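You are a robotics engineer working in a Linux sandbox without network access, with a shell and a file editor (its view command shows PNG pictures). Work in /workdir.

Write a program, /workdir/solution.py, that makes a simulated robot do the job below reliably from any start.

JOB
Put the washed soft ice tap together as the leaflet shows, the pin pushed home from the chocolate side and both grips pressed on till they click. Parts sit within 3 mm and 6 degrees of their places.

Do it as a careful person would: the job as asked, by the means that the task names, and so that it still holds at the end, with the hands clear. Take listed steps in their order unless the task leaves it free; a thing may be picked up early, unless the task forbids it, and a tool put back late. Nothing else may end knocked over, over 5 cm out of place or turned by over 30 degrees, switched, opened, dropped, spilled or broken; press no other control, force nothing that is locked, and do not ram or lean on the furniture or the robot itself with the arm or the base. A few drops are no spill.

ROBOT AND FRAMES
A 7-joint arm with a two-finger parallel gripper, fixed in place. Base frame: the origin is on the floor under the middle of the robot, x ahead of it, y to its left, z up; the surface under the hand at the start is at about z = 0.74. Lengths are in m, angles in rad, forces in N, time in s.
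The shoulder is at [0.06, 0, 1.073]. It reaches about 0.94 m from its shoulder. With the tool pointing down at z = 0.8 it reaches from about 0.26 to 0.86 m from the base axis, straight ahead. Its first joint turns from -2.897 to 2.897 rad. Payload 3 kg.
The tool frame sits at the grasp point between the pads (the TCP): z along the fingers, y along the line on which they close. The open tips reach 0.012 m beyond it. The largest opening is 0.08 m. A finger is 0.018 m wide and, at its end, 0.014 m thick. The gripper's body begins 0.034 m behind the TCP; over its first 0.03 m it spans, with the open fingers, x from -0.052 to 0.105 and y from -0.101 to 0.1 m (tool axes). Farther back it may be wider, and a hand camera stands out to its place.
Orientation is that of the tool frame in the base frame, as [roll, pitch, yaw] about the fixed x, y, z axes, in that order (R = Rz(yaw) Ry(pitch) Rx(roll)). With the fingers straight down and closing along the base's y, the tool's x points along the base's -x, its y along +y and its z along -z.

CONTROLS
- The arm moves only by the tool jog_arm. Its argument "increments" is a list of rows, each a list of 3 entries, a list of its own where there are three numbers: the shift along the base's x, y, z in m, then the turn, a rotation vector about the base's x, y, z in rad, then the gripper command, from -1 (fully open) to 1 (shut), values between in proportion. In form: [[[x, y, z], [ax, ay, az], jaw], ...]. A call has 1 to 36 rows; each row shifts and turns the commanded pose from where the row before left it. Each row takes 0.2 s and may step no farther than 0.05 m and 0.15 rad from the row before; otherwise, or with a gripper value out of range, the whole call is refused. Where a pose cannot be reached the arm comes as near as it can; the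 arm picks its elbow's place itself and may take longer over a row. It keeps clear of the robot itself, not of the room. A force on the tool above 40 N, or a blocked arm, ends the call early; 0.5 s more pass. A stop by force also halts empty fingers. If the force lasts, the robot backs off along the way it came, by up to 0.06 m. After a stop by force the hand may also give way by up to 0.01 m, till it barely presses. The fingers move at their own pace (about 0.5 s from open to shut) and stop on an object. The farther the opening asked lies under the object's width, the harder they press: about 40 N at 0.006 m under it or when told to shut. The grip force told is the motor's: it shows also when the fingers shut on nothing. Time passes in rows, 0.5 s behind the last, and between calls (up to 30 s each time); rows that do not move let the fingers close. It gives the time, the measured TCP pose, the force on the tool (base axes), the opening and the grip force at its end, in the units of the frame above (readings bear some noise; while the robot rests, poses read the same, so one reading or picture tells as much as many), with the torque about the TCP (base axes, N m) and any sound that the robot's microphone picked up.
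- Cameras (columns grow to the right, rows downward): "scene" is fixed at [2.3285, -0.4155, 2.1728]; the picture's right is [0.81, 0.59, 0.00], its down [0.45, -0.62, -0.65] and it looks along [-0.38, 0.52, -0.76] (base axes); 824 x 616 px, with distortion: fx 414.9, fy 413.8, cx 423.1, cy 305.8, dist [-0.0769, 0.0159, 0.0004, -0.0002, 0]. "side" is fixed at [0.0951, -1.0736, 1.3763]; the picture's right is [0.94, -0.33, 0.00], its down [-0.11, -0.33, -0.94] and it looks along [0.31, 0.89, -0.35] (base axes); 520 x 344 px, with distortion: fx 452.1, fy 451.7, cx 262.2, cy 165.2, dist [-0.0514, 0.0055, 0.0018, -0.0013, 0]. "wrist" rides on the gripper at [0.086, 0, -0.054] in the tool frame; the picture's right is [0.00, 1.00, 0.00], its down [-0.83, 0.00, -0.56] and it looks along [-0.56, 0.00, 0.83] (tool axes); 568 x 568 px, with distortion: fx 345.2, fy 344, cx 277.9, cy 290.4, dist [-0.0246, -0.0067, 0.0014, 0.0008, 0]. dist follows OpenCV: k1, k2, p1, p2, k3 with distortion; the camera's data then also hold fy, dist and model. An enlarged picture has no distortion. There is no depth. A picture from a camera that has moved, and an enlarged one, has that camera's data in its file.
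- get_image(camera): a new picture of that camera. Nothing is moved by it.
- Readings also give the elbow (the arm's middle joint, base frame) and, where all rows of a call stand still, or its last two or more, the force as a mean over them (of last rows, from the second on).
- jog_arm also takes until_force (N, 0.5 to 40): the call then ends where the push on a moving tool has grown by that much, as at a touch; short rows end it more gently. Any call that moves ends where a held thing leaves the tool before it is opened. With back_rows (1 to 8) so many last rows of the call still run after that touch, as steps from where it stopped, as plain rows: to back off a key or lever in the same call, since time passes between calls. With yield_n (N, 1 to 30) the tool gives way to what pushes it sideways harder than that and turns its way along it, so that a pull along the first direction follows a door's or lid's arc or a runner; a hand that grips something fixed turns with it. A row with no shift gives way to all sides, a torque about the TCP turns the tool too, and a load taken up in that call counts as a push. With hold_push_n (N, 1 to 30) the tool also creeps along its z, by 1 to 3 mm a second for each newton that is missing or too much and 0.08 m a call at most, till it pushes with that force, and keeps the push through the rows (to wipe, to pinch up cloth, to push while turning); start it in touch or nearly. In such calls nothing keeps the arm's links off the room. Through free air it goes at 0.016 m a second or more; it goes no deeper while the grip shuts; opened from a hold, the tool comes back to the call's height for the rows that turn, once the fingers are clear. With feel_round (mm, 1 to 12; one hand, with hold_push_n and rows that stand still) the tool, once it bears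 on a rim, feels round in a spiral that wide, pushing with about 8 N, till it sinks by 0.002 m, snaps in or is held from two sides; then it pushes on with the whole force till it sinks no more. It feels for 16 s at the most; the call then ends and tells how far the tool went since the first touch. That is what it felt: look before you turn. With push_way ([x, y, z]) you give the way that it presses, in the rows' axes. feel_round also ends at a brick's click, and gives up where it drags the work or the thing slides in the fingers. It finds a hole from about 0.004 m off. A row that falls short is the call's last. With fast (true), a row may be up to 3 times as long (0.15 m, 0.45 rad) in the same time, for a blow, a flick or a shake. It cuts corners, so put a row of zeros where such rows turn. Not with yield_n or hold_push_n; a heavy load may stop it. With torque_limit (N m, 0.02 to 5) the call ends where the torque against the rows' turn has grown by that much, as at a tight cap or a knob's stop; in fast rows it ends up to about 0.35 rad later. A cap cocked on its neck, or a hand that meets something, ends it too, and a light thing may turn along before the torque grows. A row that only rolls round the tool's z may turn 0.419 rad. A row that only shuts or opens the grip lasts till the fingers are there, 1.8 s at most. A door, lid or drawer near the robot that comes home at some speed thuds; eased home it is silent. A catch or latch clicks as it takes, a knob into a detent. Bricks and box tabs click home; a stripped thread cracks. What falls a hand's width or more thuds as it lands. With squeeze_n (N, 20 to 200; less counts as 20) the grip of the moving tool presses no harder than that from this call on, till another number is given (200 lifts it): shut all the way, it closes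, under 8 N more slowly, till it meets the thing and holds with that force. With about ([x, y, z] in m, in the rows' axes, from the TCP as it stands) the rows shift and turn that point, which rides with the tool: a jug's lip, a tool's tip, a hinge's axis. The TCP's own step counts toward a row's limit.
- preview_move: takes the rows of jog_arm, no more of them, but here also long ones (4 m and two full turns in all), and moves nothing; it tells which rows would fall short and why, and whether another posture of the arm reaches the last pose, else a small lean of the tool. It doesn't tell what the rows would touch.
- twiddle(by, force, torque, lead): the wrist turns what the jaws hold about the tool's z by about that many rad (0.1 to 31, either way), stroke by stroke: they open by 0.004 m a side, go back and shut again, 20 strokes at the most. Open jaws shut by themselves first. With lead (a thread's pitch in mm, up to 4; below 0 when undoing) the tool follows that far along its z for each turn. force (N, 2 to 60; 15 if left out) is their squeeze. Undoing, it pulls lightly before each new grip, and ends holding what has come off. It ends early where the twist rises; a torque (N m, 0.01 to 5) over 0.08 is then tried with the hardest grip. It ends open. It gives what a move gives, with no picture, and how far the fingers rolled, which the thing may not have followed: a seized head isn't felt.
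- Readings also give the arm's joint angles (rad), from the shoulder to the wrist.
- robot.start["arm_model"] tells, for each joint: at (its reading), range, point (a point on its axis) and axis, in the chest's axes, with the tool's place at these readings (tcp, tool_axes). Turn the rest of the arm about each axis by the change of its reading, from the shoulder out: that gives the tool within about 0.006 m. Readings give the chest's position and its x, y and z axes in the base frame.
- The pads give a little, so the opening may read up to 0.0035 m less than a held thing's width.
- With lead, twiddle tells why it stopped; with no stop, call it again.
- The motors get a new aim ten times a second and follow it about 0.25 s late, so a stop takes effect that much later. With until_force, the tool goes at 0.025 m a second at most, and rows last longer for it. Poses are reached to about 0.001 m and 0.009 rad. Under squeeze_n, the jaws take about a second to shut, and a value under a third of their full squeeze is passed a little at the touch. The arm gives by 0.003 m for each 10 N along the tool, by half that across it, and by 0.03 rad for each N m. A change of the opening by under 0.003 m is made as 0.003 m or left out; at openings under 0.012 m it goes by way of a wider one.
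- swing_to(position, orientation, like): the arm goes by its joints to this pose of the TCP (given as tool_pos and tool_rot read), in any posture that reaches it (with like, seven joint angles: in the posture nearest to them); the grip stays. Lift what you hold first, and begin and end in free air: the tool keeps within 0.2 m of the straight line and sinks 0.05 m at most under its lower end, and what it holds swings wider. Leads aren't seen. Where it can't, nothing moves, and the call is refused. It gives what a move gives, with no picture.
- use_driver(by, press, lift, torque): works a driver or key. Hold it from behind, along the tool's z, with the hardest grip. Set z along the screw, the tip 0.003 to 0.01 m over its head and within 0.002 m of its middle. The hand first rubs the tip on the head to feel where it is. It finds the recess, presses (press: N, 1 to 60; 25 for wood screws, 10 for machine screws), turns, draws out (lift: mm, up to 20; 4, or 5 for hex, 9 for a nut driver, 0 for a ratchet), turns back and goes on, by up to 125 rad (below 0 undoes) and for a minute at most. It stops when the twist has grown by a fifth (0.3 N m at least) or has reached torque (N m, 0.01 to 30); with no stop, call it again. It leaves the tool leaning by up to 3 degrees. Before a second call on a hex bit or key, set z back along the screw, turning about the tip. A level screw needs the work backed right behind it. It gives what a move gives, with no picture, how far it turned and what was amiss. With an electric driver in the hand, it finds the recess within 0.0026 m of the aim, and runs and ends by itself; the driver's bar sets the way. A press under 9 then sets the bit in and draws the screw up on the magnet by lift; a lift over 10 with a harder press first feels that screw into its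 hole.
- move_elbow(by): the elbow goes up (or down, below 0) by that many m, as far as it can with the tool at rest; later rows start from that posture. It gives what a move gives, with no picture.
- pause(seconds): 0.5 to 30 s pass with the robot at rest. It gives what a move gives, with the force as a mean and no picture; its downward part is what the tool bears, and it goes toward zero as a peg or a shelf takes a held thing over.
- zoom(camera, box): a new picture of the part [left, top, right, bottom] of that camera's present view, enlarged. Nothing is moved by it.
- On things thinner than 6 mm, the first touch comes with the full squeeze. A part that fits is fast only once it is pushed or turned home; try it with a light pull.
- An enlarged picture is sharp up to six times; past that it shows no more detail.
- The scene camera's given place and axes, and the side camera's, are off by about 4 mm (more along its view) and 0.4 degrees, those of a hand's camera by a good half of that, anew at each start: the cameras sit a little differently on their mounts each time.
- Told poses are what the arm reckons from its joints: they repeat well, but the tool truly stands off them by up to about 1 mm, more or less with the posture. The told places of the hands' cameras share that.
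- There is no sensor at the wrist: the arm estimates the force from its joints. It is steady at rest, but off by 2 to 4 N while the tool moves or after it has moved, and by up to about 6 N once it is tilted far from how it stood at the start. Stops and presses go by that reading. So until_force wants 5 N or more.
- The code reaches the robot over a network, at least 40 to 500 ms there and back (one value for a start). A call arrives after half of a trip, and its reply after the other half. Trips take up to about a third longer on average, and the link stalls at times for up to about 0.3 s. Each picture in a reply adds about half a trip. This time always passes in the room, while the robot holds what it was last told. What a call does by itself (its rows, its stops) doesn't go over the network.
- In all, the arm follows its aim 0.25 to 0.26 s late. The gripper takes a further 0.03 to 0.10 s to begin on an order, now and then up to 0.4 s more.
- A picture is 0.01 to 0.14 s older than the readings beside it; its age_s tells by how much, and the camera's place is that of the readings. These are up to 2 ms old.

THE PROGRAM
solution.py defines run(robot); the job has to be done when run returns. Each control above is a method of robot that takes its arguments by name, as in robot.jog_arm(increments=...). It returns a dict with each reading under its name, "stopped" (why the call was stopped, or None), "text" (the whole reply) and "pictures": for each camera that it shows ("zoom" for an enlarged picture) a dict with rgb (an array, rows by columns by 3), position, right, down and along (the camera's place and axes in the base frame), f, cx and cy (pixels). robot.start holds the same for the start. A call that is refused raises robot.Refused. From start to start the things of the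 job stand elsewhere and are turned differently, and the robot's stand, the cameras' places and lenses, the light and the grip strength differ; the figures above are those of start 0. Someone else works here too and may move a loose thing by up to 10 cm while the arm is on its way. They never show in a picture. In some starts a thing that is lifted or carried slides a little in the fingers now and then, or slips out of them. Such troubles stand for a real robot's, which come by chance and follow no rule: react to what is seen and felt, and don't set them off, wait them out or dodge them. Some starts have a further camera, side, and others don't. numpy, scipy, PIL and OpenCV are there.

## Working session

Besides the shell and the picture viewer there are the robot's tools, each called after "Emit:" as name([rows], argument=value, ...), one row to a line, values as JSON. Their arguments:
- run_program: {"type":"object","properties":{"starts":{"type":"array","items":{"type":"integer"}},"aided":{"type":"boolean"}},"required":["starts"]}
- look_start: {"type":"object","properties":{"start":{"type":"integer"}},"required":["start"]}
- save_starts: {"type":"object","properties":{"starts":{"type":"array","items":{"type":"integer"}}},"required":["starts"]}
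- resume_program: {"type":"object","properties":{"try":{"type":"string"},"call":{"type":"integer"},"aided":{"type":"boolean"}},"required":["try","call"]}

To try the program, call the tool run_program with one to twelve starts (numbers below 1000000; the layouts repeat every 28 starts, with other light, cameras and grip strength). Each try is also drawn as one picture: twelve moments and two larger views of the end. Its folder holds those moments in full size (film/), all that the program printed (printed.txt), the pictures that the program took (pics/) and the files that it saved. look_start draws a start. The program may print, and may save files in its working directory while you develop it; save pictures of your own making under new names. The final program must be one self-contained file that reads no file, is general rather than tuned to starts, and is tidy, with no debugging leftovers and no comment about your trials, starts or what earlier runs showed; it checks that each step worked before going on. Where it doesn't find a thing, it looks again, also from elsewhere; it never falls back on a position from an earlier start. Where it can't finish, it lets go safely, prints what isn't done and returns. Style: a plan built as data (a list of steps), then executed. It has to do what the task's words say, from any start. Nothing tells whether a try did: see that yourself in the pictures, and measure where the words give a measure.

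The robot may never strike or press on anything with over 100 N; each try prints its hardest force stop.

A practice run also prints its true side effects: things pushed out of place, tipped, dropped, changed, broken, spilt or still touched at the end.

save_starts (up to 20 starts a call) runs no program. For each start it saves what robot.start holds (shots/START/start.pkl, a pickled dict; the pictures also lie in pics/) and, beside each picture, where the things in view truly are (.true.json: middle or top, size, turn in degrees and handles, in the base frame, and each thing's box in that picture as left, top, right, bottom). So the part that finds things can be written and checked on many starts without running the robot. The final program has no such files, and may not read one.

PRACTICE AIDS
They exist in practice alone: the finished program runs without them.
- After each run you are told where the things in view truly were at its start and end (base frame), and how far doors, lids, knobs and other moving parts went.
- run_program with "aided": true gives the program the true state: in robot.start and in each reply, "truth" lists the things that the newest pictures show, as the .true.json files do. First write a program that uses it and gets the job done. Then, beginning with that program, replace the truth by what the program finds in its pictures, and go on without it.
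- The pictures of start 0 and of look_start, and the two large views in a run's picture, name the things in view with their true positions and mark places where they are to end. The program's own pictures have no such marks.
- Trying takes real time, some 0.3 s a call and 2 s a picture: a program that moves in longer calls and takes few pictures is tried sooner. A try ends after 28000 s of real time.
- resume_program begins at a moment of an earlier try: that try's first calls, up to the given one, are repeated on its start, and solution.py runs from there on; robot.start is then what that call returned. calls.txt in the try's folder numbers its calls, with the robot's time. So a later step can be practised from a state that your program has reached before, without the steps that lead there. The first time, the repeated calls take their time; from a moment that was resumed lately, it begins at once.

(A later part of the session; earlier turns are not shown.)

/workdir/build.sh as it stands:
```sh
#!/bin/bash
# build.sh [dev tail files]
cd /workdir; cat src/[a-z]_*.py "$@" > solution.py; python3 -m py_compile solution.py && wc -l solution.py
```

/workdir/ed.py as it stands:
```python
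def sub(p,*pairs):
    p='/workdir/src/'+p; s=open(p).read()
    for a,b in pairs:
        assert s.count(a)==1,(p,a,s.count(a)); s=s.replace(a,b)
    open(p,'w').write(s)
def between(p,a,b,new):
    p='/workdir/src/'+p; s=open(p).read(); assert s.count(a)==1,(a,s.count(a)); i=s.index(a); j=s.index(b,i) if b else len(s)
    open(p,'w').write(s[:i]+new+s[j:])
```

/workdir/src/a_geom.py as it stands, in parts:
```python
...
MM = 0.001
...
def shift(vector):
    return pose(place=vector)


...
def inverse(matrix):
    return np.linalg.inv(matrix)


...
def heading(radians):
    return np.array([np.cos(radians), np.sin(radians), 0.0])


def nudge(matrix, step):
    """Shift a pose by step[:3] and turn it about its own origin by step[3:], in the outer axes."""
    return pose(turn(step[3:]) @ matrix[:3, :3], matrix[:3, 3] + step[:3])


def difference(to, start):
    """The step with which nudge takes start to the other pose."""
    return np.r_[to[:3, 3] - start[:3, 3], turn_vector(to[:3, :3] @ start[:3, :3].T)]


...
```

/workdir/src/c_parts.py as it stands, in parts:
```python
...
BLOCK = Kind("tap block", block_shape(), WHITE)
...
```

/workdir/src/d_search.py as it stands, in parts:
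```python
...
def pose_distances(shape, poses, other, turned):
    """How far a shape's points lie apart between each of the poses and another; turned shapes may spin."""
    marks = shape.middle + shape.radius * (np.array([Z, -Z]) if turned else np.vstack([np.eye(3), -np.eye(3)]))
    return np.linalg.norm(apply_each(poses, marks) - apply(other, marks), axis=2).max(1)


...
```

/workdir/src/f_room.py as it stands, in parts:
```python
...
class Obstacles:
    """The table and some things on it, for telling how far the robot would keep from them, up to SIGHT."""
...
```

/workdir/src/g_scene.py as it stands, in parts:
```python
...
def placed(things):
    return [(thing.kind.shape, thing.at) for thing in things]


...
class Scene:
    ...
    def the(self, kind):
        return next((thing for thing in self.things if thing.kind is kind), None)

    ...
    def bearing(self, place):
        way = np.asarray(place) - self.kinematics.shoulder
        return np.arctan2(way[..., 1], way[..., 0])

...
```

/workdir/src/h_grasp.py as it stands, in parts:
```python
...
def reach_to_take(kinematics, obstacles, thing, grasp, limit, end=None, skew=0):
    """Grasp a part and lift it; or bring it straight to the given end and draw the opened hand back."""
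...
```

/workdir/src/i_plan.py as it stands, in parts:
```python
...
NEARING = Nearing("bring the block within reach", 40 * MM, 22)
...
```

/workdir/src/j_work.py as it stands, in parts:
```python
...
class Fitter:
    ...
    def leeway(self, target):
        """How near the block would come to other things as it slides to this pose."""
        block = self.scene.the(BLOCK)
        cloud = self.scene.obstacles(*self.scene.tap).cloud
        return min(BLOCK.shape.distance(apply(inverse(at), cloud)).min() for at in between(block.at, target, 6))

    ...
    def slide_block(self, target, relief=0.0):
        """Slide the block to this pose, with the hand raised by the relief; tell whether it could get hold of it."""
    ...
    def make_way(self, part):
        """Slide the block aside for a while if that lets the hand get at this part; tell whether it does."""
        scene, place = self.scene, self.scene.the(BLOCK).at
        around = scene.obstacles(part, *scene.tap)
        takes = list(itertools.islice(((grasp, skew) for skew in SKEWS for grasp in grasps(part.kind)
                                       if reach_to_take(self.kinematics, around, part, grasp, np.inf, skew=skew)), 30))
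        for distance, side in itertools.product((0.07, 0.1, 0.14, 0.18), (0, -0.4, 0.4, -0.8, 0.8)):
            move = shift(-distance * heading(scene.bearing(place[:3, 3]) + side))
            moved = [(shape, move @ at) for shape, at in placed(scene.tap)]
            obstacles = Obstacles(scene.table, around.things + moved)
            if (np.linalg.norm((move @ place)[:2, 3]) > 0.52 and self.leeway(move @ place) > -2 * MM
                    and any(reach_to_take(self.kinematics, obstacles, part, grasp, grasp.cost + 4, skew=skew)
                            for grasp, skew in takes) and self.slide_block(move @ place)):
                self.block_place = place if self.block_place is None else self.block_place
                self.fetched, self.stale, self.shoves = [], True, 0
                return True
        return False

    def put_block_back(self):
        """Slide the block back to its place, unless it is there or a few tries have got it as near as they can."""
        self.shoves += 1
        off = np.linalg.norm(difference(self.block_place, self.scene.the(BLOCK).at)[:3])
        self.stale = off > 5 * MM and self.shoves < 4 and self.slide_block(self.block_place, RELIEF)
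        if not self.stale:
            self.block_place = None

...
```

```bash
cd /workdir && python3 - <<'E'
from ed import *
sub('j_work.py',("""        for distance, side in itertools.product((0.07, 0.1, 0.14, 0.18), (0, -0.4, 0.4, -0.8, 0.8)):
            move = shift(-distance * heading(scene.bearing(place[:3, 3]) + side))
            moved = [(shape, move @ at) for shape, at in placed(scene.tap)]
            obstacles = Obstacles(scene.table, around.things + moved)
            if (np.linalg.norm((move @ place)[:2, 3]) > 0.52 and self.leeway(move @ place) > -2 * MM
                    and any(reach_to_take(self.kinematics, obstacles, part, grasp, grasp.cost + 4, skew=skew)
                            for grasp, skew in takes) and self.slide_block(move @ place)):
                self.block_place = place if self.block_place is None else self.block_place
                self.fetched, self.stale, self.shoves = [], True, 0
                return True
        return False
""","""        for yaw, far, side in itertools.product((0, -0.35, 0.35), (0.07, 0.1, 0.14, 0.18), (0, -0.4, 0.4, -0.8, 0.8)):
            target = nudge(place, np.r_[-far * heading(scene.bearing(place[:3, 3]) + side), yaw * Z])
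            if np.linalg.norm(target[:2, 3]) < 0.52 or self.leeway(target) < -2 * MM:
                continue
            moved = [(shape, target @ inverse(place) @ at) for shape, at in placed(scene.tap)]
            obstacles = Obstacles(scene.table, around.things + moved)
            if any(reach_to_take(self.kinematics, obstacles, part, grasp, grasp.cost + 4, skew=skew)
                   for grasp, skew in takes) and self.slide_block(target):
                self.block_place = place if self.block_place is None else self.block_place
                self.fetched, self.stale, self.shoves = [], True, 0
                return True
        return False
"""),("""        off = np.linalg.norm(difference(self.block_place, self.scene.the(BLOCK).at)[:3])
        self.stale = off > 5 * MM and""","""        off = pose_distances(BLOCK.shape, self.block_place[None], self.scene.the(BLOCK).at, False)[0]
        self.stale = off > 7 * MM and"""))
E
./build.sh tail_spy.py tail_dev.py; python3 -c "
from viz import *
print(BLOCK.shape.radius, BLOCK.shape.middle)"
```

```text
2506 solution.py
0.12270290338863218 [0.   0.   0.06]
```

Emit:
run_program(starts=[113,74,99,100,110,96,85,102], aided=true)

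```text
start 113: the program ran to its end; ended at 2133 s after 954 calls; force stops 0; side effects: none; picture: runs/040_start113/film.png
truly, at the start (base frame, m): soft ice tap block middle [0.365, 0.644, 0.8], turned 54.0 degrees; draw valve middle [0.071, 0.759, 0.752], turned -136.0 degrees; vanilla lever middle [0.505, 0.454, 0.789], turned -55.0 degrees; draw valve middle [0.309, 0.764, 0.752], turned -45.0 degrees; chocolate lever middle [0.574, 0.434, 0.789], turned -139.0 degrees; pivot pin middle [0.473, 0.377, 0.762], turned -55.0 degrees; lever grip middle [0.145, 0.694, 0.764], turned -110.0 degrees; lever grip middle [0.197, 0.643, 0.764], turned -98.0 degrees; lever board middle [0.506, 0.407, 0.752], turned -55.0 degrees
truly, at the end (base frame, m): soft ice tap block middle [0.354, 0.608, 0.8], turned 32.0 degrees; draw valve middle [0.324, 0.603, 0.827], turned 143.0 degrees; vanilla lever middle [0.333, 0.588, 0.877], turned 32.0 degrees; draw valve middle [0.371, 0.632, 0.827], turned -46.0 degrees; chocolate lever middle [0.383, 0.619, 0.878], turned 32.0 degrees; pivot pin middle [0.437, 0.633, 0.844], turned 32.0 degrees; lever grip middle [0.145, 0.694, 0.764], turned -110.0 degrees; lever grip middle [0.197, 0.643, 0.764], turned -98.0 degrees; lever board middle [0.507, 0.407, 0.752], turned -55.0 degrees
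drop a valve into the vanilla bore: the valve has slipped out of the fingers
drop a valve into the chocolate bore: a move ended early: the held thing left the tool; the commanded pose is now the measured one
push the pin home from the chocolate side: the pin isn't in its seat
push the pin home from the chocolate side: the pin is nowhere to be seen
push the pin home from the chocolate side: the pin is nowhere to be seen
push the pin home from the chocolate side: the pin is nowhere to be seen
push the pin home from the chocolate side: the pin is nowhere to be seen
push the pin home from the chocolate side: the pin is nowhere to be seen
push the pin home from the chocolate side: the pin is nowhere to be seen
Not done: push the pin home from the chocolate side; press a grip onto the vanilla lever; press a grip onto the chocolate lever
calls 954 cpu 618 real 1981

start 74: the program ran to its end; ended at 579 s after 258 calls; force stops 0; side effects: none; picture: runs/040_start74/film.png
truly, at the start (base frame, m): soft ice tap block middle [0.409, 0.722, 0.8], turned 116.0 degrees; draw valve middle [0.097, 0.847, 0.752], turned -135.0 degrees; vanilla lever middle [0.509, 0.546, 0.789], turned 84.0 degrees; draw valve middle [0.082, 0.728, 0.752], turned -45.0 degrees; chocolate lever middle [0.412, 0.545, 0.779], turned 49.0 degrees; pivot pin middle [0.479, 0.436, 0.762], turned -52.0 degrees; lever grip middle [0.183, 0.719, 0.764], turned -70.0 degrees; lever grip middle [0.201, 0.772, 0.764], turned 94.0 degrees
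truly, at the end (base frame, m): soft ice tap block middle [0.406, 0.689, 0.8], turned 137.0 degrees; draw valve middle [0.378, 0.699, 0.827], turned -135.0 degrees; vanilla lever middle [0.431, 0.674, 0.877], turned 136.0 degrees; draw valve middle [0.419, 0.661, 0.827], turned -117.0 degrees; chocolate lever middle [0.389, 0.713, 0.877], turned 137.0 degrees; pivot pin middle [0.416, 0.71, 0.848], turned 137.0 degrees; lever grip middle [0.4, 0.725, 0.92], turned -151.0 degrees; lever grip middle [0.442, 0.685, 0.92], turned -50.0 degrees; soft ice tap leaflet middle [0.55, 0.887, 0.873], turned -49.0 degrees; lever board middle [0.511, 0.468, 0.752], turned -52.0 degrees; valve board middle [0.198, 0.785, 0.751], turned -45.0 degrees
calls 258 cpu 84 real 554

start 99: the program ran to its end; ended at 878 s after 366 calls; force stops 0; side effects: none; picture: runs/040_start99/film.png
truly, at the start (base frame, m): soft ice tap block middle [0.526, 0.644, 0.8], turned 119.0 degrees; draw valve middle [0.308, 0.839, 0.789], turned -81.0 degrees; vanilla lever middle [0.57, 0.458, 0.789], turned -93.0 degrees; draw valve middle [0.326, 0.716, 0.789], turned -53.0 degrees; chocolate lever middle [0.641, 0.436, 0.789], turned 97.0 degrees; pivot pin middle [0.592, 0.379, 0.762], turned -37.0 degrees; lever grip middle [0.388, 0.685, 0.752], turned -133.0 degrees; lever grip middle [0.129, 0.777, 0.752], turned 66.0 degrees; valve board middle [0.304, 0.75, 0.751], turned -45.0 degrees
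truly, at the end (base frame, m): soft ice tap block middle [0.52, 0.612, 0.8], turned 128.0 degrees; draw valve middle [0.493, 0.626, 0.827], turned -114.0 degrees; vanilla lever middle [0.542, 0.593, 0.877], turned 128.0 degrees; draw valve middle [0.527, 0.582, 0.827], turned -65.0 degrees; chocolate lever middle [0.506, 0.637, 0.877], turned 129.0 degrees; pivot pin middle [0.532, 0.631, 0.848], turned 128.0 degrees; lever grip middle [0.519, 0.647, 0.92], turned -99.0 degrees; lever grip middle [0.554, 0.603, 0.92], turned 90.0 degrees; lever board middle [0.614, 0.418, 0.752], turned -37.0 degrees; soft ice tap leaflet middle [0.655, 0.85, 0.873], turned -49.0 degrees; valve board middle [0.304, 0.75, 0.751], turned -45.0 degrees
slide the vanilla lever onto its valve: the vanilla lever won't go in as it is held
press a grip onto the vanilla lever: the grip is no longer where it was
calls 366 cpu 118 real 758

start 100: the program ran to its end; ended at 710 s after 333 calls; force stops 0; side effects: none; picture: runs/040_start100/film.png
truly, at the start (base frame, m): soft ice tap block middle [0.699, 0.321, 0.8], turned -10.0 degrees; draw valve middle [0.651, 0.572, 0.789], turned -72.0 degrees; vanilla lever middle [0.497, 0.223, 0.748], turned -35.0 degrees; draw valve middle [0.593, 0.464, 0.789], turned -92.0 degrees; chocolate lever middle [0.607, 0.085, 0.789], turned -103.0 degrees; pivot pin middle [0.535, 0.064, 0.762], turned -81.0 degrees; lever grip middle [0.554, 0.52, 0.764], turned 102.0 degrees; lever grip middle [0.563, 0.567, 0.764], turned 2.0 degrees; lever board middle [0.578, 0.076, 0.752], turned -81.0 degrees
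truly, at the end (base frame, m): soft ice tap block middle [0.666, 0.319, 0.8], turned -33.0 degrees; draw valve middle [0.696, 0.313, 0.827], turned -115.0 degrees; vanilla lever middle [0.639, 0.329, 0.877], turned -33.0 degrees; draw valve middle [0.649, 0.344, 0.827], turned -87.0 degrees; chocolate lever middle [0.686, 0.299, 0.877], turned -33.0 degrees; pivot pin middle [0.66, 0.296, 0.848], turned -33.0 degrees; lever grip middle [0.63, 0.316, 0.92], turned 129.0 degrees; lever grip middle [0.678, 0.285, 0.92], turned 19.0 degrees; soft ice tap leaflet middle [0.926, 0.295, 0.873], turned -85.0 degrees; valve board middle [0.588, 0.512, 0.751], turned -93.0 degrees; lever board middle [0.578, 0.076, 0.752], turned -81.0 degrees
slide the chocolate lever onto its valve: the chocolate lever has slipped out of the fingers
calls 333 cpu 107 real 667

start 110: the program ran to its end; ended at 536 s after 259 calls; force stops 0; side effects: none; picture: runs/040_start110/film.png
truly, at the start (base frame, m): soft ice tap block middle [0.658, 0.144, 0.8], turned 58.0 degrees; draw valve middle [0.712, 0.396, 0.752], turned 92.0 degrees; vanilla lever middle [0.626, -0.009, 0.789], turned 162.0 degrees; draw valve middle [0.63, 0.482, 0.752], turned 2.0 degrees; chocolate lever middle [0.668, -0.097, 0.789], turned -2.0 degrees; pivot pin middle [0.551, -0.081, 0.762], turned -90.0 degrees; lever grip middle [0.471, 0.23, 0.752], turned -53.0 degrees; lever grip middle [0.552, 0.415, 0.764], turned -137.0 degrees; valve board middle [0.595, 0.365, 0.751], turned -90.0 degrees
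truly, at the end (base frame, m): soft ice tap block middle [0.658, 0.144, 0.8], turned 58.0 degrees; draw valve middle [0.663, 0.174, 0.827], turned 61.0 degrees; vanilla lever middle [0.648, 0.118, 0.877], turned 57.0 degrees; draw valve middle [0.633, 0.127, 0.827], turned 103.0 degrees; chocolate lever middle [0.678, 0.165, 0.877], turned 57.0 degrees; pivot pin middle [0.681, 0.139, 0.848], turned 57.0 degrees; lever grip middle [0.691, 0.156, 0.92], turned -51.0 degrees; lever grip middle [0.661, 0.109, 0.92], turned -119.0 degrees; soft ice tap leaflet middle [0.916, 0.213, 0.873], turned -94.0 degrees; lever board middle [0.595, -0.075, 0.752], turned -90.0 degrees; valve board middle [0.595, 0.365, 0.751], turned -90.0 degrees
press a grip onto the chocolate lever: the grip is no longer where it was
calls 259 cpu 89 real 556

start 96: the program ran to its end; ended at 489 s after 236 calls; force stops 0; side effects: none; picture: runs/040_start96/film.png
truly, at the start (base frame, m): soft ice tap block middle [0.464, 0.672, 0.8], turned -175.0 degrees; draw valve middle [0.184, 0.822, 0.779], turned -147.0 degrees; vanilla lever middle [0.522, 0.509, 0.789], turned -31.0 degrees; draw valve middle [0.273, 0.626, 0.752], turned -138.0 degrees; chocolate lever middle [0.587, 0.443, 0.789], turned 138.0 degrees; pivot pin middle [0.517, 0.403, 0.762], turned -45.0 degrees; lever grip middle [0.218, 0.756, 0.764], turned 117.0 degrees; lever grip middle [0.178, 0.712, 0.764], turned -107.0 degrees; lever board middle [0.544, 0.438, 0.752], turned -45.0 degrees
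truly, at the end (base frame, m): soft ice tap block middle [0.464, 0.672, 0.8], turned -175.0 degrees; draw valve middle [0.494, 0.662, 0.827], turned -151.0 degrees; vanilla lever middle [0.491, 0.681, 0.877], turned -175.0 degrees; draw valve middle [0.437, 0.658, 0.827], turned -65.0 degrees; chocolate lever middle [0.436, 0.676, 0.877], turned -176.0 degrees; pivot pin middle [0.455, 0.693, 0.848], turned -175.0 degrees; lever grip middle [0.49, 0.696, 0.92], turned 73.0 degrees; lever grip middle [0.435, 0.692, 0.92], turned -102.0 degrees; soft ice tap leaflet middle [0.629, 0.833, 0.873], turned -48.0 degrees; lever board middle [0.544, 0.438, 0.752], turned -45.0 degrees; valve board middle [0.234, 0.749, 0.751], turned -47.0 degrees
calls 235 cpu 66 real 493

start 85: the program ran to its end; ended at 1536 s after 745 calls; force stops 0; side effects: none; picture: runs/040_start85/film.png
truly, at the start (base frame, m): soft ice tap block middle [0.365, 0.644, 0.8], turned 54.0 degrees; draw valve middle [0.071, 0.759, 0.752], turned -136.0 degrees; vanilla lever middle [0.505, 0.454, 0.789], turned -55.0 degrees; draw valve middle [0.309, 0.764, 0.752], turned -45.0 degrees; chocolate lever middle [0.574, 0.434, 0.789], turned -139.0 degrees; pivot pin middle [0.473, 0.377, 0.762], turned -55.0 degrees; lever grip middle [0.145, 0.694, 0.764], turned -110.0 degrees; lever grip middle [0.197, 0.643, 0.764], turned -98.0 degrees; lever board middle [0.506, 0.407, 0.752], turned -55.0 degrees
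truly, at the end (base frame, m): soft ice tap block middle [0.354, 0.609, 0.8], turned 32.0 degrees; draw valve middle [0.324, 0.604, 0.827], turned 123.0 degrees; vanilla lever middle [0.334, 0.589, 0.877], turned 32.0 degrees; draw valve middle [0.371, 0.633, 0.827], turned -35.0 degrees; chocolate lever middle [0.382, 0.62, 0.878], turned 33.0 degrees; pivot pin middle [0.437, 0.635, 0.844], turned 33.0 degrees; lever grip middle [0.145, 0.694, 0.764], turned -110.0 degrees; lever grip middle [0.197, 0.643, 0.764], turned -98.0 degrees; lever board middle [0.507, 0.407, 0.752], turned -55.0 degrees
push the pin home from the chocolate side: the pin isn't in its seat
push the pin home from the chocolate side: the pin is nowhere to be seen
push the pin home from the chocolate side: the pin isn't in its seat
push the pin home from the chocolate side: the pin is nowhere to be seen
push the pin home from the chocolate side: the pin is nowhere to be seen
push the pin home from the chocolate side: the pin is nowhere to be seen
push the pin home from the chocolate side: the pin is nowhere to be seen
Not done: push the pin home from the chocolate side; press a grip onto the vanilla lever; press a grip onto the chocolate lever
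calls 745 cpu 512 real 1576

start 102: the program ran to its end; ended at 907 s after 425 calls; force stops 0; side effects: none; picture: runs/040_start102/film.png
truly, at the start (base frame, m): soft ice tap block middle [0.409, 0.722, 0.8], turned 116.0 degrees; draw valve middle [0.097, 0.847, 0.752], turned -135.0 degrees; vanilla lever middle [0.509, 0.546, 0.789], turned 84.0 degrees; draw valve middle [0.082, 0.728, 0.752], turned -45.0 degrees; chocolate lever middle [0.412, 0.545, 0.779], turned 49.0 degrees; pivot pin middle [0.479, 0.436, 0.762], turned -52.0 degrees; lever grip middle [0.183, 0.719, 0.764], turned -70.0 degrees; lever grip middle [0.201, 0.772, 0.764], turned 94.0 degrees
truly, at the end (base frame, m): soft ice tap block middle [0.409, 0.687, 0.8], turned 137.0 degrees; draw valve middle [0.38, 0.698, 0.827], turned -159.0 degrees; vanilla lever middle [0.433, 0.672, 0.877], turned 137.0 degrees; draw valve middle [0.421, 0.659, 0.827], turned -114.0 degrees; chocolate lever middle [0.392, 0.711, 0.877], turned 137.0 degrees; pivot pin middle [0.418, 0.708, 0.849], turned 137.0 degrees; lever grip middle [0.403, 0.722, 0.92], turned -71.0 degrees; lever grip middle [0.444, 0.684, 0.92], turned 143.0 degrees; soft ice tap leaflet middle [0.55, 0.887, 0.873], turned -49.0 degrees; lever board middle [0.511, 0.468, 0.752], turned -52.0 degrees; valve board middle [0.198, 0.785, 0.751], turned -45.0 degrees
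drop a valve into the chocolate bore: the valve has slipped out of the fingers
push the pin home from the chocolate side: a move ended early: the held thing left the tool; the commanded pose is now the measured one
calls 425 cpu 170 real 855
```

```bash
cd /workdir && n=$(grep -n "PICK push the pin" runs/040_start85/log.txt | head -1 | cut -d: -f1); sed -n "$n,+75p" runs/040_start85/log.txt | cut -c1-190
```

```text
PICK push the pin home from the chocolate side cpu86
GRASP grasp z[ 0.97  0.   -0.26] p[ -4.   0. -11.] c0.1 reach z[ 0.15 -0.22 -0.96] c0.5 o34 cpu93
   201 428s jog_a 1  p[398.8 594.9 967.2] F[ 0.5 -1.6  1.3] w33.5 g0  
   202 430s swing 0  p[495.5 345.4 828.6] F[-0.3  0.6 -1.1] w33.5 g0  
  fit grasp q0.80 at[472.  378.3 761.5] tilt91 d[-1.   1.7  0.1][-0.  -0.1  0.2] true[ 1.  -1.3  0.5]
   204 433s jog_a 9 {'until_force': 10} p[499.  339.9 795.6] F[-0.1  0.9  1.6] w33.5 g0  
   205 437s jog_a 20 {'until_force': 8} p[504.1 333.6 766.3] F[-0.2 -1.5  0.4] w33.5 g0  
   206 439s jog_a 1  p[503.7 333.1 766.2] F[-0.2 -1.5  0. ] w16.8 g31  
LIFT reach z[ 0.15 -0.22 -0.96] c0.5 o34 [ 456. -890.   -0.] cpu93
   207 440s jog_a 4 {'until_force': 15} p[503.7 332.7 779.6] F[-2.4  1.1 -2.3] w16.8 g31  
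   208 442s jog_a 8 {'until_force': 15} p[503.8 332.4 811.1] F[-0.5 -1.1 -3.8] w16.8 g31  
  lift -> True
  fit check_hold q0.55 at[472.3 378.1 804. ] tilt94 d[-0.1  0.3 -2.3][-2.5 -1.7  0. ] true[ 0.7 -1.1  3. ]
  fit check_hold q0.87 at[472.1 378.2 809.7] tilt89 d[-0.2  0.4  3.4][1.1 0.8 0.2] true[ 0.9 -1.2 -2.7]
PUT push the pin home from the chocolate side cpu93
   210 446s swing 0  p[522.1 688.9 893.5] F[ 0.4 -3.4  0.5] w16.8 g30  
   211 447s swing 0  p[522.1 689.  854.5] F[-0.6 -2.   0. ] w16.8 g32  
  fit check_hold q0.84 at[475.5 659.  851.1] tilt91 d[ 0.2 -0.2 -0.6][ 0.3 -0.5  0.1] true[ 1.5  1.  -2.1]
  fit check_hold q0.84 at[475.5 659.  851.2] tilt91 d[ 0.3 -0.1 -0.6][ 0.3 -0.6  0.1] true[ 1.5  1.  -2.2]
INSERT push the pin home from the chocolate side 0.075 0.026 cpu94
   214 448s jog_a 3 {'until_force': 10} p[515.3 684.9 854.1] F[ 1.1 -2.2 -0.2] w16.8 g31  
  miss -> [-0.   0.1  0. ]
   215 449s jog_a 1  p[515.5 684.9 854.1] F[ 1.2 -2.2 -0.1] w16.8 g31  
PRESS push the pin home from the chocolate side 0.075 cpu94
   216 457s jog_a 36 {'until_force': 8} p[484.8 665.2 854.3] F[ 1.5 -1.5  0.8] w16.8 g31  
   217 458s jog_a 3 {'until_force': 8} p[482.3 663.4 854.5] F[ 1.  -1.8 -0.5] w16.8 g31  
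  press -> 74.6
   218 459s jog_a 1  p[482.3 663.4 854.6] F[ 1.1 -1.8  0.4] w25.7 g0  
   219 461s jog_a 9  p[472.3 657.6 897.3] F[-0.3 -2.1 -2.1] w25.7 g0  
IS_HOME push the pin home from the chocolate side cpu94
   220 463s swing 0  p[487.1 659.9 964.4] F[ 3.  -2.2 -0.8] w25.7 g0  
  fit check_block q0.88 at[354.7 608.1 803.4] tilt0 d[0.5 0.  0.3][ 0. -0. -0.] true[-0.7  0.9 -3.4]
  fit is_home q0.60 at[442.1 637.5 852.3] tilt90 d[ 6.5  3.6 -0.2][-0.1  0.1 -0. ] true[-5.1 -2.5 -8.3]
   222 468s swing 0  p[456.1 639.8 965.2] F[ 1.3 -0.1 -0.7] w25.7 g0  
  fit is_home q0.49 at[442.  637.4 852.2] tilt90 d[ 0.2 -0.5 -0.3][-0.1  0.2 -0.1] true[-5.  -2.4 -8.2]
   224 472s swing 0  p[439.9 683.  958.1] F[ 1.3 -1.1 -0.1] w25.7 g0  
  fit check_block q0.89 at[354.  608.7 803.3] tilt0 d[-0.7  0.7 -0.1][-0.   0.   0.1] true[-0.   0.3 -3.3]
  fit is_home q0.34 at[435.2 635.1 851.9] tilt89 d[-5.9 -3.6 -0.4][-0.3  0.4 -0.9] true[ 1.8 -0.1 -7.9]
TROUBLE in is_home: the pin isn't in its seat
RECOVER cpu97
   226 478s swing 0  p[ 340.1  503.1 1124.9] F[ 0.6  0.8 -0.7] w25.7 g0  
SURVEY cpu97
   228 478s jog_a 1  p[ 340.   503.  1124.9] F[ 0.8  0.8 -0.7] w13.7 g0  
   229 479s swing 0  p[ 360.1  490.  1124.4] F[-0.2  2.7  1. ] w13.7 g0  
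   231 482s swing 0  p[  76.8  575.3 1124.3] F[ 1.4  0.9 -0.4] w13.7 g0  
   233 485s swing 0  p[ 500.5  370.  1124.8] F[ 2.   0.8 -0.2] w13.7 g0  
MEASURE_BLOCK cpu103
   235 491s swing 0  p[381.3 581.1 975.4] F[ 1.3 -2.1 -0.5] w13.7 g0  
   237 496s swing 0  p[327.2 635.1 975.2] F[ 1.3 -2.5 -0.3] w13.7 g0  
   239 500s swing 0  p[327.3 581.4 975.1] F[-0.4  1.4  1.1] w13.7 g0  
   241 502s swing 0  p[354.6 539.9 964.4] F[-0.8  0.2  0.8] w13.7 g0  
   243 504s swing 0  p[421.2 541.3 946.6] F[ 1.1 -0.1  0.7] w13.7 g0  
EXAMINE grip [146. 694. 765.] cpu108
   245 510s swing 0  p[298.6 506.3 992.1] F[ 1.6 -0.2  0.5] w13.7 g0  
   246 512s swing 0  p[173.8 694.3 901.1] F[ 1.9 -2.1  1.1] w13.7 g0  
  fit recognise q0.95 at[145.6 694.8 766.2] tilt1 d[-0.2  0.5  0.7][ 0.3 -0.7 -1.3] true[-0.6 -0.8 -2.2]
   248 517s swing 0  p[119.1 683.7 902. ] F[2.8 0.6 0.3] w13.7 g0  
  fit recognise q0.81 at[145.5 694.8 766.2] tilt1 d[-0.2  0.5  0.6][ 0.5 -0.7 -0.2] true[-0.5 -0.8 -2.2]
  examine -> grip
EXAMINE grip [197. 643. 764.] cpu109
   250 519s swing 0  p[171.  631.2 902. ] F[0.  1.8 1.4] w13.7 g0  
  fit recognise q0.92 at[197.1 642.5 765.7] tilt1 d[-0.4 -0.1  0.1][-0.4  0.7  0.7] true[-0.1  0.5 -1.7]
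   252 524s swing 0  p[226.5 642.5 941.6] F[ 1.  -1.4 -0.4] w13.7 g0  
   253 525s swing 0  p[225.8 642.6 902.1] F[-0.5 -0.9  0.4] w13.7 g0  
  fit recognise q0.91 at[197.2 642.6 765.7] tilt0 d[-0.2 -0.1  0.1][ 0.  -0.4 -2.1] true[-0.2  0.4 -1.7]
  examine -> grip
FIND_PARTS cpu110
EXAMINE pin [535. 688. 758.] cpu115
   255 531s swing 0  p[226.4 643.3 943. ] F[ 0.8  0.3 -0.5] w13.7 g0  
   256 532s swing 0  p[495.9 635.9 983.8] F[-1.9 -2.2 -0.7] w13.7 g0  
   257 534s swing 0  p[529.  685.7 904. ] F[-0.7 -2.2  1.6] w13.7 g0  
  fit recognise q0.37 at[532.2 698.5 748.3] tilt93 d[ -2.4  -1.4 -10. ][  0.    0.  178.5] true[-95.2 -63.5  95.7]
  fit recognise q0.41 at[547.4 699.2 784.7] tilt128 d[ 0.7  2.2 14.6][10.8  7.9 -4.1] true[-110.4  -64.2   59.3]
  fit recognise q0.40 at[547.6 698.7 785.3] tilt128 d[ 0.2 -0.4  0.6][-0.6 -0.3 -0.1] true[-110.6  -63.7   58.7]
  examine -> None
EXAMINE pin [627. 608. 764.] cpu116
```

```bash
cd /workdir && n=$(grep -n "PICK push the pin" runs/040_start113/log.txt | head -1 | cut -d: -f1); sed -n "$n,+75p" runs/040_start113/log.txt | cut -c1-190
```

```text
PICK push the pin home from the chocolate side cpu125
GRASP grasp z[ 0.97  0.   -0.26] p[ -4.   0. -11.] c0.1 reach z[ 0.15 -0.2  -0.97] c0.3 o34 cpu132
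   317 709s jog_a 1  p[393.1 590.8 965.9] F[-0.9  0.5  1.2] w34.2 g0  
   318 711s swing 0  p[494.2 344.7 830.5] F[-0.9 -0.3  1.8] w34.2 g0  
  fit grasp q0.92 at[472.6 377.6 764. ] tilt90 d[-0.1  0.6 -0.1][-0.3 -0.2 -0.2] true[ 0.4 -0.6 -2. ]
   320 714s jog_a 9 {'until_force': 10} p[499.7 338.5 796.9] F[-1.6  0.6  1.8] w34.2 g0  
   321 718s jog_a 20 {'until_force': 8} p[504.4 332.  768.2] F[-0.8  0.2  0.1] w34.2 g0  
   322 720s jog_a 1  p[504.4 332.  768.1] F[-0.8  0.1  0.3] w16.7 g43  
LIFT reach z[ 0.15 -0.2  -0.97] c0.3 o34 [ 457. -890.   -0.] cpu132
   323 721s jog_a 4 {'until_force': 15} p[504.7 332.2 782.1] F[-0.3  0.6  0.8] w16.7 g43  
   324 724s jog_a 8 {'until_force': 15} p[503.8 331.5 813.1] F[-0.3  0.7  1.5] w16.7 g43  
  lift -> True
  fit check_hold q0.84 at[472.  377.2 809.5] tilt89 d[-0.1 -0.   0.7][0.7 0.5 0.1] true[-0.  -1.2 -2.5]
  fit check_hold q0.85 at[471.6 377.9 808.5] tilt89 d[-0.5  0.7 -0.3][0.6 0.4 0.1] true[ 0.4 -1.9 -1.5]
PUT push the pin home from the chocolate side cpu132
   326 728s swing 0  p[522.4 687.4 894.9] F[-1.2 -0.7  1.3] w16.7 g43  
   327 728s swing 0  p[523.3 687.7 855.4] F[-0.2  0.2  1.3] w16.7 g43  
  fit check_hold q0.83 at[475.6 657.7 850.4] tilt90 d[-0.3 -0.3  0.1][-0.   0.   0.1] true[ 1.4  0.3 -2.4]
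  fit check_hold q0.87 at[474.7 657.2 848.7] tilt90 d[-1.2 -0.8 -1.7][ 0.3 -0.5  0.1] true[ 2.3  0.8 -0.7]
INSERT push the pin home from the chocolate side 0.075 0.026 cpu133
   330 731s jog_a 3 {'until_force': 10} p[516.1 683.3 855. ] F[-0.5 -0.1  0.4] w16.6 g43  
  miss -> [ 0.  -0.1 -0.1]
   331 732s jog_a 1  p[516.2 683.4 855. ] F[-0.5 -0.1  0.1] w16.6 g43  
PRESS push the pin home from the chocolate side 0.075 cpu133
   332 740s jog_a 36 {'until_force': 8} p[485.9 663.8 854.9] F[-0.5  0.5  2.1] w16.6 g44  
   333 741s jog_a 3 {'until_force': 8} p[483.7 662.4 855. ] F[-1.2 -0.7  2.5] w16.6 g43  
  press -> 75.3
   334 742s jog_a 1  p[483.7 662.5 855. ] F[-1.1 -0.8  2.5] w25.6 g0  
   335 745s jog_a 9  p[472.8 655.9 898.2] F[-1.3  0.   0.3] w25.6 g0  
IS_HOME push the pin home from the chocolate side cpu133
   336 747s swing 0  p[487.8 659.  963.4] F[-0.1 -0.3  0.1] w25.6 g0  
  fit check_block q0.88 at[354.4 607.4 801.7] tilt0 d[-0.1  0.3 -0.1][-0.   0.  -0.3] true[-0.4  0.6 -1.7]
  fit is_home q0.57 at[442.  636.  850.4] tilt90 d[ 5.9  3.2 -0.2][-0.1  0.1  0.1] true[-5.  -3.  -6.4]
   338 752s swing 0  p[457.9 639.3 963.3] F[0.5 0.8 2. ] w25.6 g0  
  fit is_home q0.49 at[441.8 635.7 850.2] tilt89 d[ 0.  -0.6 -0.3][-0.2  0.3 -0.2] true[-4.8 -2.7 -6.2]
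   340 757s swing 0  p[441.2 682.  957. ] F[-0.6 -1.   0.8] w25.6 g0  
  fit check_block q0.88 at[354.  606.7 801.7] tilt0 d[-0.4 -0.6  0. ][-0.   0.   0.2] true[-0.   1.3 -1.7]
  fit is_home q0.42 at[441.4 635.5 849.4] tilt89 d[ 0.  -0.6 -1. ][-0.3  0.5 -0.5] true[-4.4 -2.5 -5.4]
TROUBLE in is_home: the pin isn't in its seat
RECOVER cpu137
   342 762s swing 0  p[ 340.7  502.2 1123.3] F[ 0.1 -0.3 -0.9] w25.6 g0  
SURVEY cpu137
   344 764s jog_a 1  p[ 340.8  502.3 1123.2] F[ 0.1 -0.4 -0.9] w13.6 g0  
   345 765s swing 0  p[ 310.8  517.2 1123.2] F[ 1.4  0.2 -0.5] w13.6 g0  
   347 768s swing 0  p[  77.5  574.9 1123.1] F[-0.7  0.9  0.6] w13.6 g0  
   349 772s swing 0  p[ 499.8  370.6 1122.8] F[-0.2 -1.1 -0.1] w13.6 g0  
MEASURE_BLOCK cpu143
   351 780s swing 0  p[327.2 634.4 973.8] F[ 1.3  0.5 -0.1] w13.6 g0  
   353 785s swing 0  p[370.  571.5 973.3] F[-0.3  0.3  0.7] w13.6 g0  
   355 790s swing 0  p[355.2 606.9 978.8] F[-1.6 -2.   0.1] w13.6 g0  
   357 795s swing 0  p[421.5 539.7 944.9] F[-1.   0.5  0.4] w13.6 g0  
   359 797s swing 0  p[421.2 539.1 984.5] F[-2.5  2.5  1. ] w13.6 g0  
   360 800s swing 0  p[369.1 643.  972.9] F[-1.2  0.1 -0.4] w13.6 g0  
EXAMINE grip [145. 694. 766.] cpu148
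   362 806s swing 0  p[145.3 723.3 901. ] F[ 0.  -1.2  0.1] w13.6 g0  
  fit recognise q0.91 at[145.5 693.9 765.9] tilt1 d[ 0.5 -0.5  0.4][ 0.7 -0.2  0.2] true[-0.5  0.1 -1.9]
   364 811s swing 0  p[156.2 668.2 901.3] F[ 0.   0.7 -0.6] w13.6 g0  
  fit recognise q0.86 at[145.2 694.1 766.6] tilt0 d[ 0.2 -0.2  1.1][0.  0.1 1.8] true[-0.2 -0.1 -2.6]
  examine -> grip
EXAMINE grip [197. 644. 766.] cpu150
   366 814s swing 0  p[217.7 623.7 901.6] F[-0.6  1.3  0.6] w13.6 g0  
  fit recognise q0.93 at[196.8 642.9 765.8] tilt1 d[-0.2 -0.9  0.3][-0.5 -0.3 -0.3] true[ 0.2  0.1 -1.8]
   368 819s swing 0  p[146.4 622.1 892.9] F[-0.8  0.4  2.3] w13.6 g0  
  fit recognise q0.94 at[196.8 642.9 765.7] tilt0 d[-0.3 -0.9  0.2][-0.5 -0.  -0.8] true[ 0.2  0.1 -1.7]
  examine -> grip
FIND_PARTS cpu151
EXAMINE pin [527. 691. 764.] cpu154
   370 827s swing 0  p[338.  486.1 991.7] F[-0.9 -0.5 -0.6] w13.6 g0  
   371 830s swing 0  p[547.9 640.3 891.7] F[-1.8  0.   0.3] w13.6 g0  
  fit recognise q0.40 at[546.  678.7 763.1] tilt91 d[10.3 -9.4 -0.6][0.4 0.6 3. ] true[-109.   -45.7   80.9]
  fit recognise q0.45 at[518.5 689.4 803.2] tilt161 d[-8.2  7.3  5. ][ 0.1 11.5  0.3] true[-81.5 -56.4  40.8]
  fit recognise q0.45 at[518.6 689.4 803. ] tilt161 d[ 0.2  0.  -0.2][-0.2 -0.8 -0.2] true[-81.6 -56.4  41. ]
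  examine -> None
EXAMINE pin [631. 619. 758.] cpu157
   373 834s swing 0  p[629.8 565.3 892.9] F[-1.2 -1.2  1.2] w13.6 g0  
  fit recognise q0.49 at[625.7 620.6 748. ] tilt94 d[ -8.   13.5 -15.7][  -4.9    3.6 -179.5] true[-188.7   12.4   96. ]
```

```bash
cd /workdir && for f in runs/0[2-4]*/log.txt; do s=$(grep -h "INSERT push the pin" $f | awk '{print $(NF-2)}' | tr '\n' ' '); if echo "$s" | grep -q "0\.0[3-7]"; then st=${f#*start}; st=${st%/*}; echo "${f:5:-8} L$((st%28)) $s $(grep -c "pin isn't in its seat" ${f%/*}/printed.txt) $(grep -c 'Not done' ${f%/*}/printed.txt)"; fi; done; sed -n '/^PIN\|^def pin\|^BLOCK/,+14p' src/c_parts.py | head -90
```

```text
022_start1 L1 0.055  0 0
022_start2 L2 0.055  0 0
024_start49 L21 0.03  0 0
025_start57 L1 0.055  0 0
025_start58 L2 0.055  0 0
026_start77 L21 0.03  0 0
027_start3 L3 0.055  0 0
030_start1 L1 0.055  0 0
034_start105 L21 0.03  0 0
036_start113 L1 0.055  0 0
036_start114 L2 0.055  0 0
039_start113 L1 0.055 0.055  0 0
039_start114 L2 0.055  0 0
040_start113 L1 0.075  1 1
040_start85 L1 0.075  2 1
BLOCK_HALF = 52
BLOCK_TOPS = (DECK, 109, 121)  # the deck, the levers' forks and the lugs
BOARD_TOP = 10
STEM_TOP = 57
TALLEST = 80


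def valve_shape():
    """Origin under the foot, z toward the head."""
    return Shape([Solid(lathe([(9.5, 0), (12, 3), (12, 49.7)]), WHITE),
                  Solid(lathe([(5, 48), (5, 68)], 24), WHITE),
                  Solid(lathe([(12, 66), (12, 77), (11, 78)]), WHITE)],
                 [mark(ring(12.05, height), RED, out=way * Z)
                  for height, way in ((8.2, -1), (10.3, 1), (36.2, -1), (38.3, 1))])

def pin_shape():
    """Origin under the head, z toward the tip."""
    return Shape([Solid(lathe([(8, -20), (9, -19), (9, -1), (8, 0)]), RED),
                  Solid(lathe([(3, -1), (3, 102), (1.2, 109)], 24), STEEL)], spacing=2)


def grip_shape():
    """Origin in the mouth of the hole, z toward the dome."""
    return Shape([Solid(lathe([(10.4, 0), (11.8, 11.7), (12.3, 18.5), (11, 24.5), (6, 27.6)]), BLACK)],
                 [mark(ring(5.3, 0), PLAIN, -Z)], spacing=2)


def block_shape():
    """Origin under the plate's middle, x toward the chocolate side, y toward the back."""
    front = -37.5
BLOCK = Kind("tap block", block_shape(), WHITE)
LEVER_BOARD = Kind("lever board", lever_board_shape(), BLUE)
VALVE_BOARD = Kind("valve board", valve_board_shape(), BLUE)
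VALVE = Kind("valve", valve_shape(), WHITE, turned=True)
VANILLA = Kind("vanilla lever", lever_shape(YELLOW), YELLOW)
CHOCOLATE = Kind("chocolate lever", lever_shape(BROWN), BROWN)
PIN = Kind("pin", pin_shape(), RED, turned=True)
GRIP = Kind("grip", grip_shape(), BLACK, turned=True)
OVER_THE_DECK = Shape([Solid(box((-BLOCK_HALF, BLOCK_HALF), (-38, 38), (DECK, DECK + TALLEST)), PLAIN)], spacing=8)
LEVERS = (VANILLA, CHOCOLATE)
PARTS = (VALVE, VALVE, *LEVERS, PIN, GRIP, GRIP)
```

```bash
cd /workdir && ls runs/040_start85/pics | head -3; cat t65.py; grep -n "IS_HOME push the pin" -B1 -A8 runs/040_start85/log.txt | head -5
```

```text
000_scene.json
000_scene.png
000_side.json
from dev import *
import sys
d=sys.argv[1]; ims=[]
for c in map(int,sys.argv[2:]):
    p=callpic(d,c); p=loadpic(p) if isinstance(p,str) else p
    im=cv2.resize(p['rgb'][::-1,::-1,::-1],(480,480)); cv2.putText(im,str(c),(5,470),0,0.8,(0,0,255),2); ims.append(im)
while len(ims)%3: ims.append(ims[0]*0)
cv2.imwrite('v/c.png',np.vstack([np.hstack(ims[k:k+3]) for k in range(0,len(ims),3)]))
337-   219 461s jog_a 9  p[472.3 657.6 897.3] F[-0.3 -2.1 -2.1] w25.7 g0  
338:IS_HOME push the pin home from the chocolate side cpu94
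339-   220 463s swing 0  p[487.1 659.9 964.4] F[ 3.  -2.2 -0.8] w25.7 g0  
340-  fit check_block q0.88 at[354.7 608.1 803.4] tilt0 d[0.5 0.  0.3][ 0. -0. -0.] true[-0.7  0.9 -3.4]
341-  fit is_home q0.60 at[442.1 637.5 852.3] tilt90 d[ 6.5  3.6 -0.2][-0.1  0.1 -0. ] true[-5.1 -2.5 -8.3]
```

```bash
cd /workdir && for r in 036_start113 039_start113 025_start57 030_start1 040_start85; do echo == $r; grep -A1 "PICK push the pin\|PUSH push the pin" runs/$r/log.txt | grep GRASP | cut -c1-150; grep "INSERT push the pin\|PRESS push the pin\|DRAW_NEAR\|SLIDE_B" runs/$r/log.txt | cut -c1-100; grep "fit check_block" runs/$r/log.txt | tail -1 | cut -c1-100; done; python3 t65.py runs/040_start85 221 223 225; sed -n '/^def block_shape/,/^def /p' src/c_parts.py;  sed -n '/^def lever_shape/,/^def /p' src/c_parts.py; head -14 src/c_parts.py
```

```text
== 036_start113
GRASP grasp z[ 0.97  0.   -0.26] p[ -4.   0. -11.] c0.1 reach z[ 0.15 -0.22 -0.96] c0.4 o34 cpu95
GRASP grasp z[0.97 0.   0.26] p[ -2.   0. -17.] c0.3 reach z[-0.56  0.38 -0.74] c0.5 o34 cpu98
DRAW_NEAR cpu39
SLIDE_BLOCK cpu47
INSERT push the pin home from the chocolate side 0.055 0.026 cpu96
PRESS push the pin home from the chocolate side 0.055 cpu96
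PRESS push the pin home from the chocolate side 0.055 cpu96
PRESS push the pin home from the chocolate side 0.055 cpu96
PRESS push the pin home from the chocolate side 0.055 cpu96
PRESS push the pin home from the chocolate side 0.0 cpu98
  fit check_block q0.88 at[354.  607.7 801.1] tilt0 d[-0.1 -0.2  0.1][ 0.  -0.  -0.2] true[ 0.   0.3
== 039_start113
GRASP grasp z[ 0.97  0.   -0.26] p[ -4.   0. -11.] c0.1 reach z[ 0.14 -0.21 -0.97] c0.2 o34 cpu286
GRASP grasp z[ 0.97  0.   -0.26] p[ -7.   0. -10.] c0.5 reach z[ 0.25 -0.19 -0.95] c0.7 o34 cpu323
GRASP grasp z[0.97 0.   0.26] p[ -2.   0. -17.] c0.3 reach z[-0.49  0.26 -0.83] c0.5 o34 cpu329
SLIDE_BLOCK cpu209
SLIDE_BLOCK 0.004 cpu237
DRAW_NEAR cpu263
SLIDE_BLOCK cpu272
INSERT push the pin home from the chocolate side 0.055 0.026 cpu288
PRESS push the pin home from the chocolate side 0.055 cpu288
PRESS push the pin home from the chocolate side 0.055 cpu288
PRESS push the pin home from the chocolate side 0.055 cpu288
PRESS push the pin home from the chocolate side 0.055 cpu288
PRESS push the pin home from the chocolate side 0.055 cpu288
PRESS push the pin home from the chocolate side 0.055 cpu288
PRESS push the pin home from the chocolate side 0.055 cpu288
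PRESS push the pin home from the chocolate side 0.055 cpu289
PRESS push the pin home from the chocolate side 0.055 cpu289
INSERT push the pin home from the chocolate side 0.055 0.026 cpu326
PRESS push the pin home from the chocolate side 0.055 cpu326
PRESS push the pin home from the chocolate side 0.0 cpu329
  fit check_block q0.88 at[351.6 603.3 802. ] tilt0 d[-0.3 -0.3  0. ][ 0.1 -0.  -0.1] true[-0.6  0.7
== 025_start57
GRASP grasp z[ 0.97  0.   -0.26] p[ -4.   0. -11.] c0.1 reach z[ 0.14 -0.21 -0.97] c0.7 o34 cpu61
GRASP grasp z[0.97 0.   0.26] p[ -2.   0. -17.] c0.3 reach z[-0.56  0.38 -0.74] c0.5 o34 cpu64
DRAW_NEAR cpu34
INSERT push the pin home from the chocolate side 0.055 0.026 cpu62
PRESS push the pin home from the chocolate side 0.055 cpu62
PRESS push the pin home from the chocolate side 0.0 cpu64
  fit check_block q0.89 at[354.  607.7 800.4] tilt0 d[-0.1 -0.2 -0.3][-0. -0.  0.] true[-0.   0.3 -0
== 030_start1
GRASP grasp z[ 0.97  0.   -0.26] p[ -4.   0. -11.] c0.1 reach z[ 0.14 -0.21 -0.97] c0.5 o34 cpu105
GRASP grasp z[0.97 0.   0.26] p[-9.  0. 56.] c2.3 reach z[-0.34  0.08 -0.94] c0.8 o36 askew cpu154
GRASP grasp z[ 0.97  0.   -0.26] p[ -7.   0. -10.] c0.5 reach z[ 0.24 -0.23 -0.94] c0.5 o34 cpu163
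GRASP grasp z[0.97 0.   0.26] p[ -2.   0. -17.] c0.3 reach z[-0.56  0.38 -0.73] c0.5 o34 cpu165
DRAW_NEAR cpu36
SLIDE_BLOCK cpu44
INSERT push the pin home from the chocolate side 0.055 0.026 cpu164
PRESS push the pin home from the chocolate side 0.055 cpu164
PRESS push the pin home from the chocolate side 0.0 cpu165
  fit check_block q0.92 at[351.9 607.9 799.1] tilt0 d[-0.  -0.2 -0.1][ 0. -0. -0.] true[0.1 0.1 0.9]
== 040_start85
GRASP grasp z[ 0.97  0.   -0.26] p[ -4.   0. -11.] c0.1 reach z[ 0.15 -0.22 -0.96] c0.5 o34 cpu93
DRAW_NEAR cpu58
SLIDE_BLOCK cpu69
INSERT push the pin home from the chocolate side 0.075 0.026 cpu94
PRESS push the pin home from the chocolate side 0.075 cpu94
  fit check_block q0.85 at[354.1 608.1 801.8] tilt0 d[-0.1  0.2  0. ][ 0. -0.  0.] true[-0.1  0.9 -1
def block_shape():
    """Origin under the plate's middle, x toward the chocolate side, y toward the back."""
    front = -37.5
    solids = [Solid(box((-BLOCK_HALF, BLOCK_HALF), (front, 35.4), (38.6, DECK)), WHITE)]
    marks, patches = [], []
    pivot = np.array([0, PIVOT_Y, PIVOT_Z])
    for low, high in ((-BLOCK_HALF, -37.7), (-18.3, 18.3), (37.7, BLOCK_HALF)):
        solids.append(Solid(along_x(lathe([(11, low), (11, high)])) + pivot, WHITE))
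        solids.append(Solid(box((low, high), (PIVOT_Y - 8.8, PIVOT_Y + 8.8), (DECK - 0.1, PIVOT_Z - 6)), WHITE))
        marks += [mark(along_x(ring(4.85, x)) + pivot, PLAIN, way) for x, way in ((low, -X), (high, X))]
    for side, colour in ((-1, YELLOW), (1, BROWN)):
        bore = np.array([side * BORE_X, BORE_Y, DECK])
        marks.append(mark(ring(12.4, 0) + bore, PLAIN, Z))
        patches.append(Solid(lathe([(12.4, -1), (12.4, 1)], 16) + bore, BLACK))
        label = [(side * x, front, z) for x, z in ((5, 61.8), (49, 61.8), (49, 84), (5, 84))]
        marks.append(mark(label, colour, -Y))
        patches.append(Solid(box((side * 5, side * 49), (front - 1, front + 1), (61.8, 84)), colour))
    solids.append(Solid(box((-35.8, 35.8), (35.4, 47), (PLATE_TOP, 91.9)), STEEL))
    return Shape(solids, marks, patches, [Solid(box((-85, 85), (-65, 65), (0, PLATE_TOP)), STEEL)],
                 spacing=4, dots=900)


def valve_board_shape():
def lever_shape(colour):
    """Origin in the hub, x along the pin, y toward the fork, z along the stem."""
    prong = ((5.6, 27), (9, 27), (9, 43), (7.7, 43), (5.6, 38))
    return Shape([Solid(along_x(lathe([(11, -9), (11, 9)])), colour),
                  Solid(rounded_box((-7, 7), (-6, 6), (5, STEM_TOP), 1.7), colour),
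                  Solid(box((-9, 9), (5, 28.3), (-10.8, 0)), colour),
                  *[Solid([(side * x, y, z) for x, y in prong for z in (-10.8, 0)], colour) for side in (-1, 1)],
                  Solid(lathe([(3.5, 55), (3.5, 64.8), (2.4, 67)], 24), STEEL)],
                 [mark(along_x(ring(4.9, side * 9)), PLAIN, side * X) for side in (-1, 1)])


def pin_shape():


# ---------------------------------------------------------------- the things on the table (sizes in mm)

PLATE_TOP, DECK, BORE_FLOOR = 12.5, 98, 48
PIVOT_Y, PIVOT_Z = -21.5, 109.1
BORE_X, BORE_Y = 28, 12.5
BORE_MOUTHS = np.array([(side * BORE_X, BORE_Y, DECK) for side in (-1, 1)]) * MM
BLOCK_HALF = 52
BLOCK_TOPS = (DECK, 109, 121)  # the deck, the levers' forks and the lugs
BOARD_TOP = 10
STEM_TOP = 57
TALLEST = 80
```

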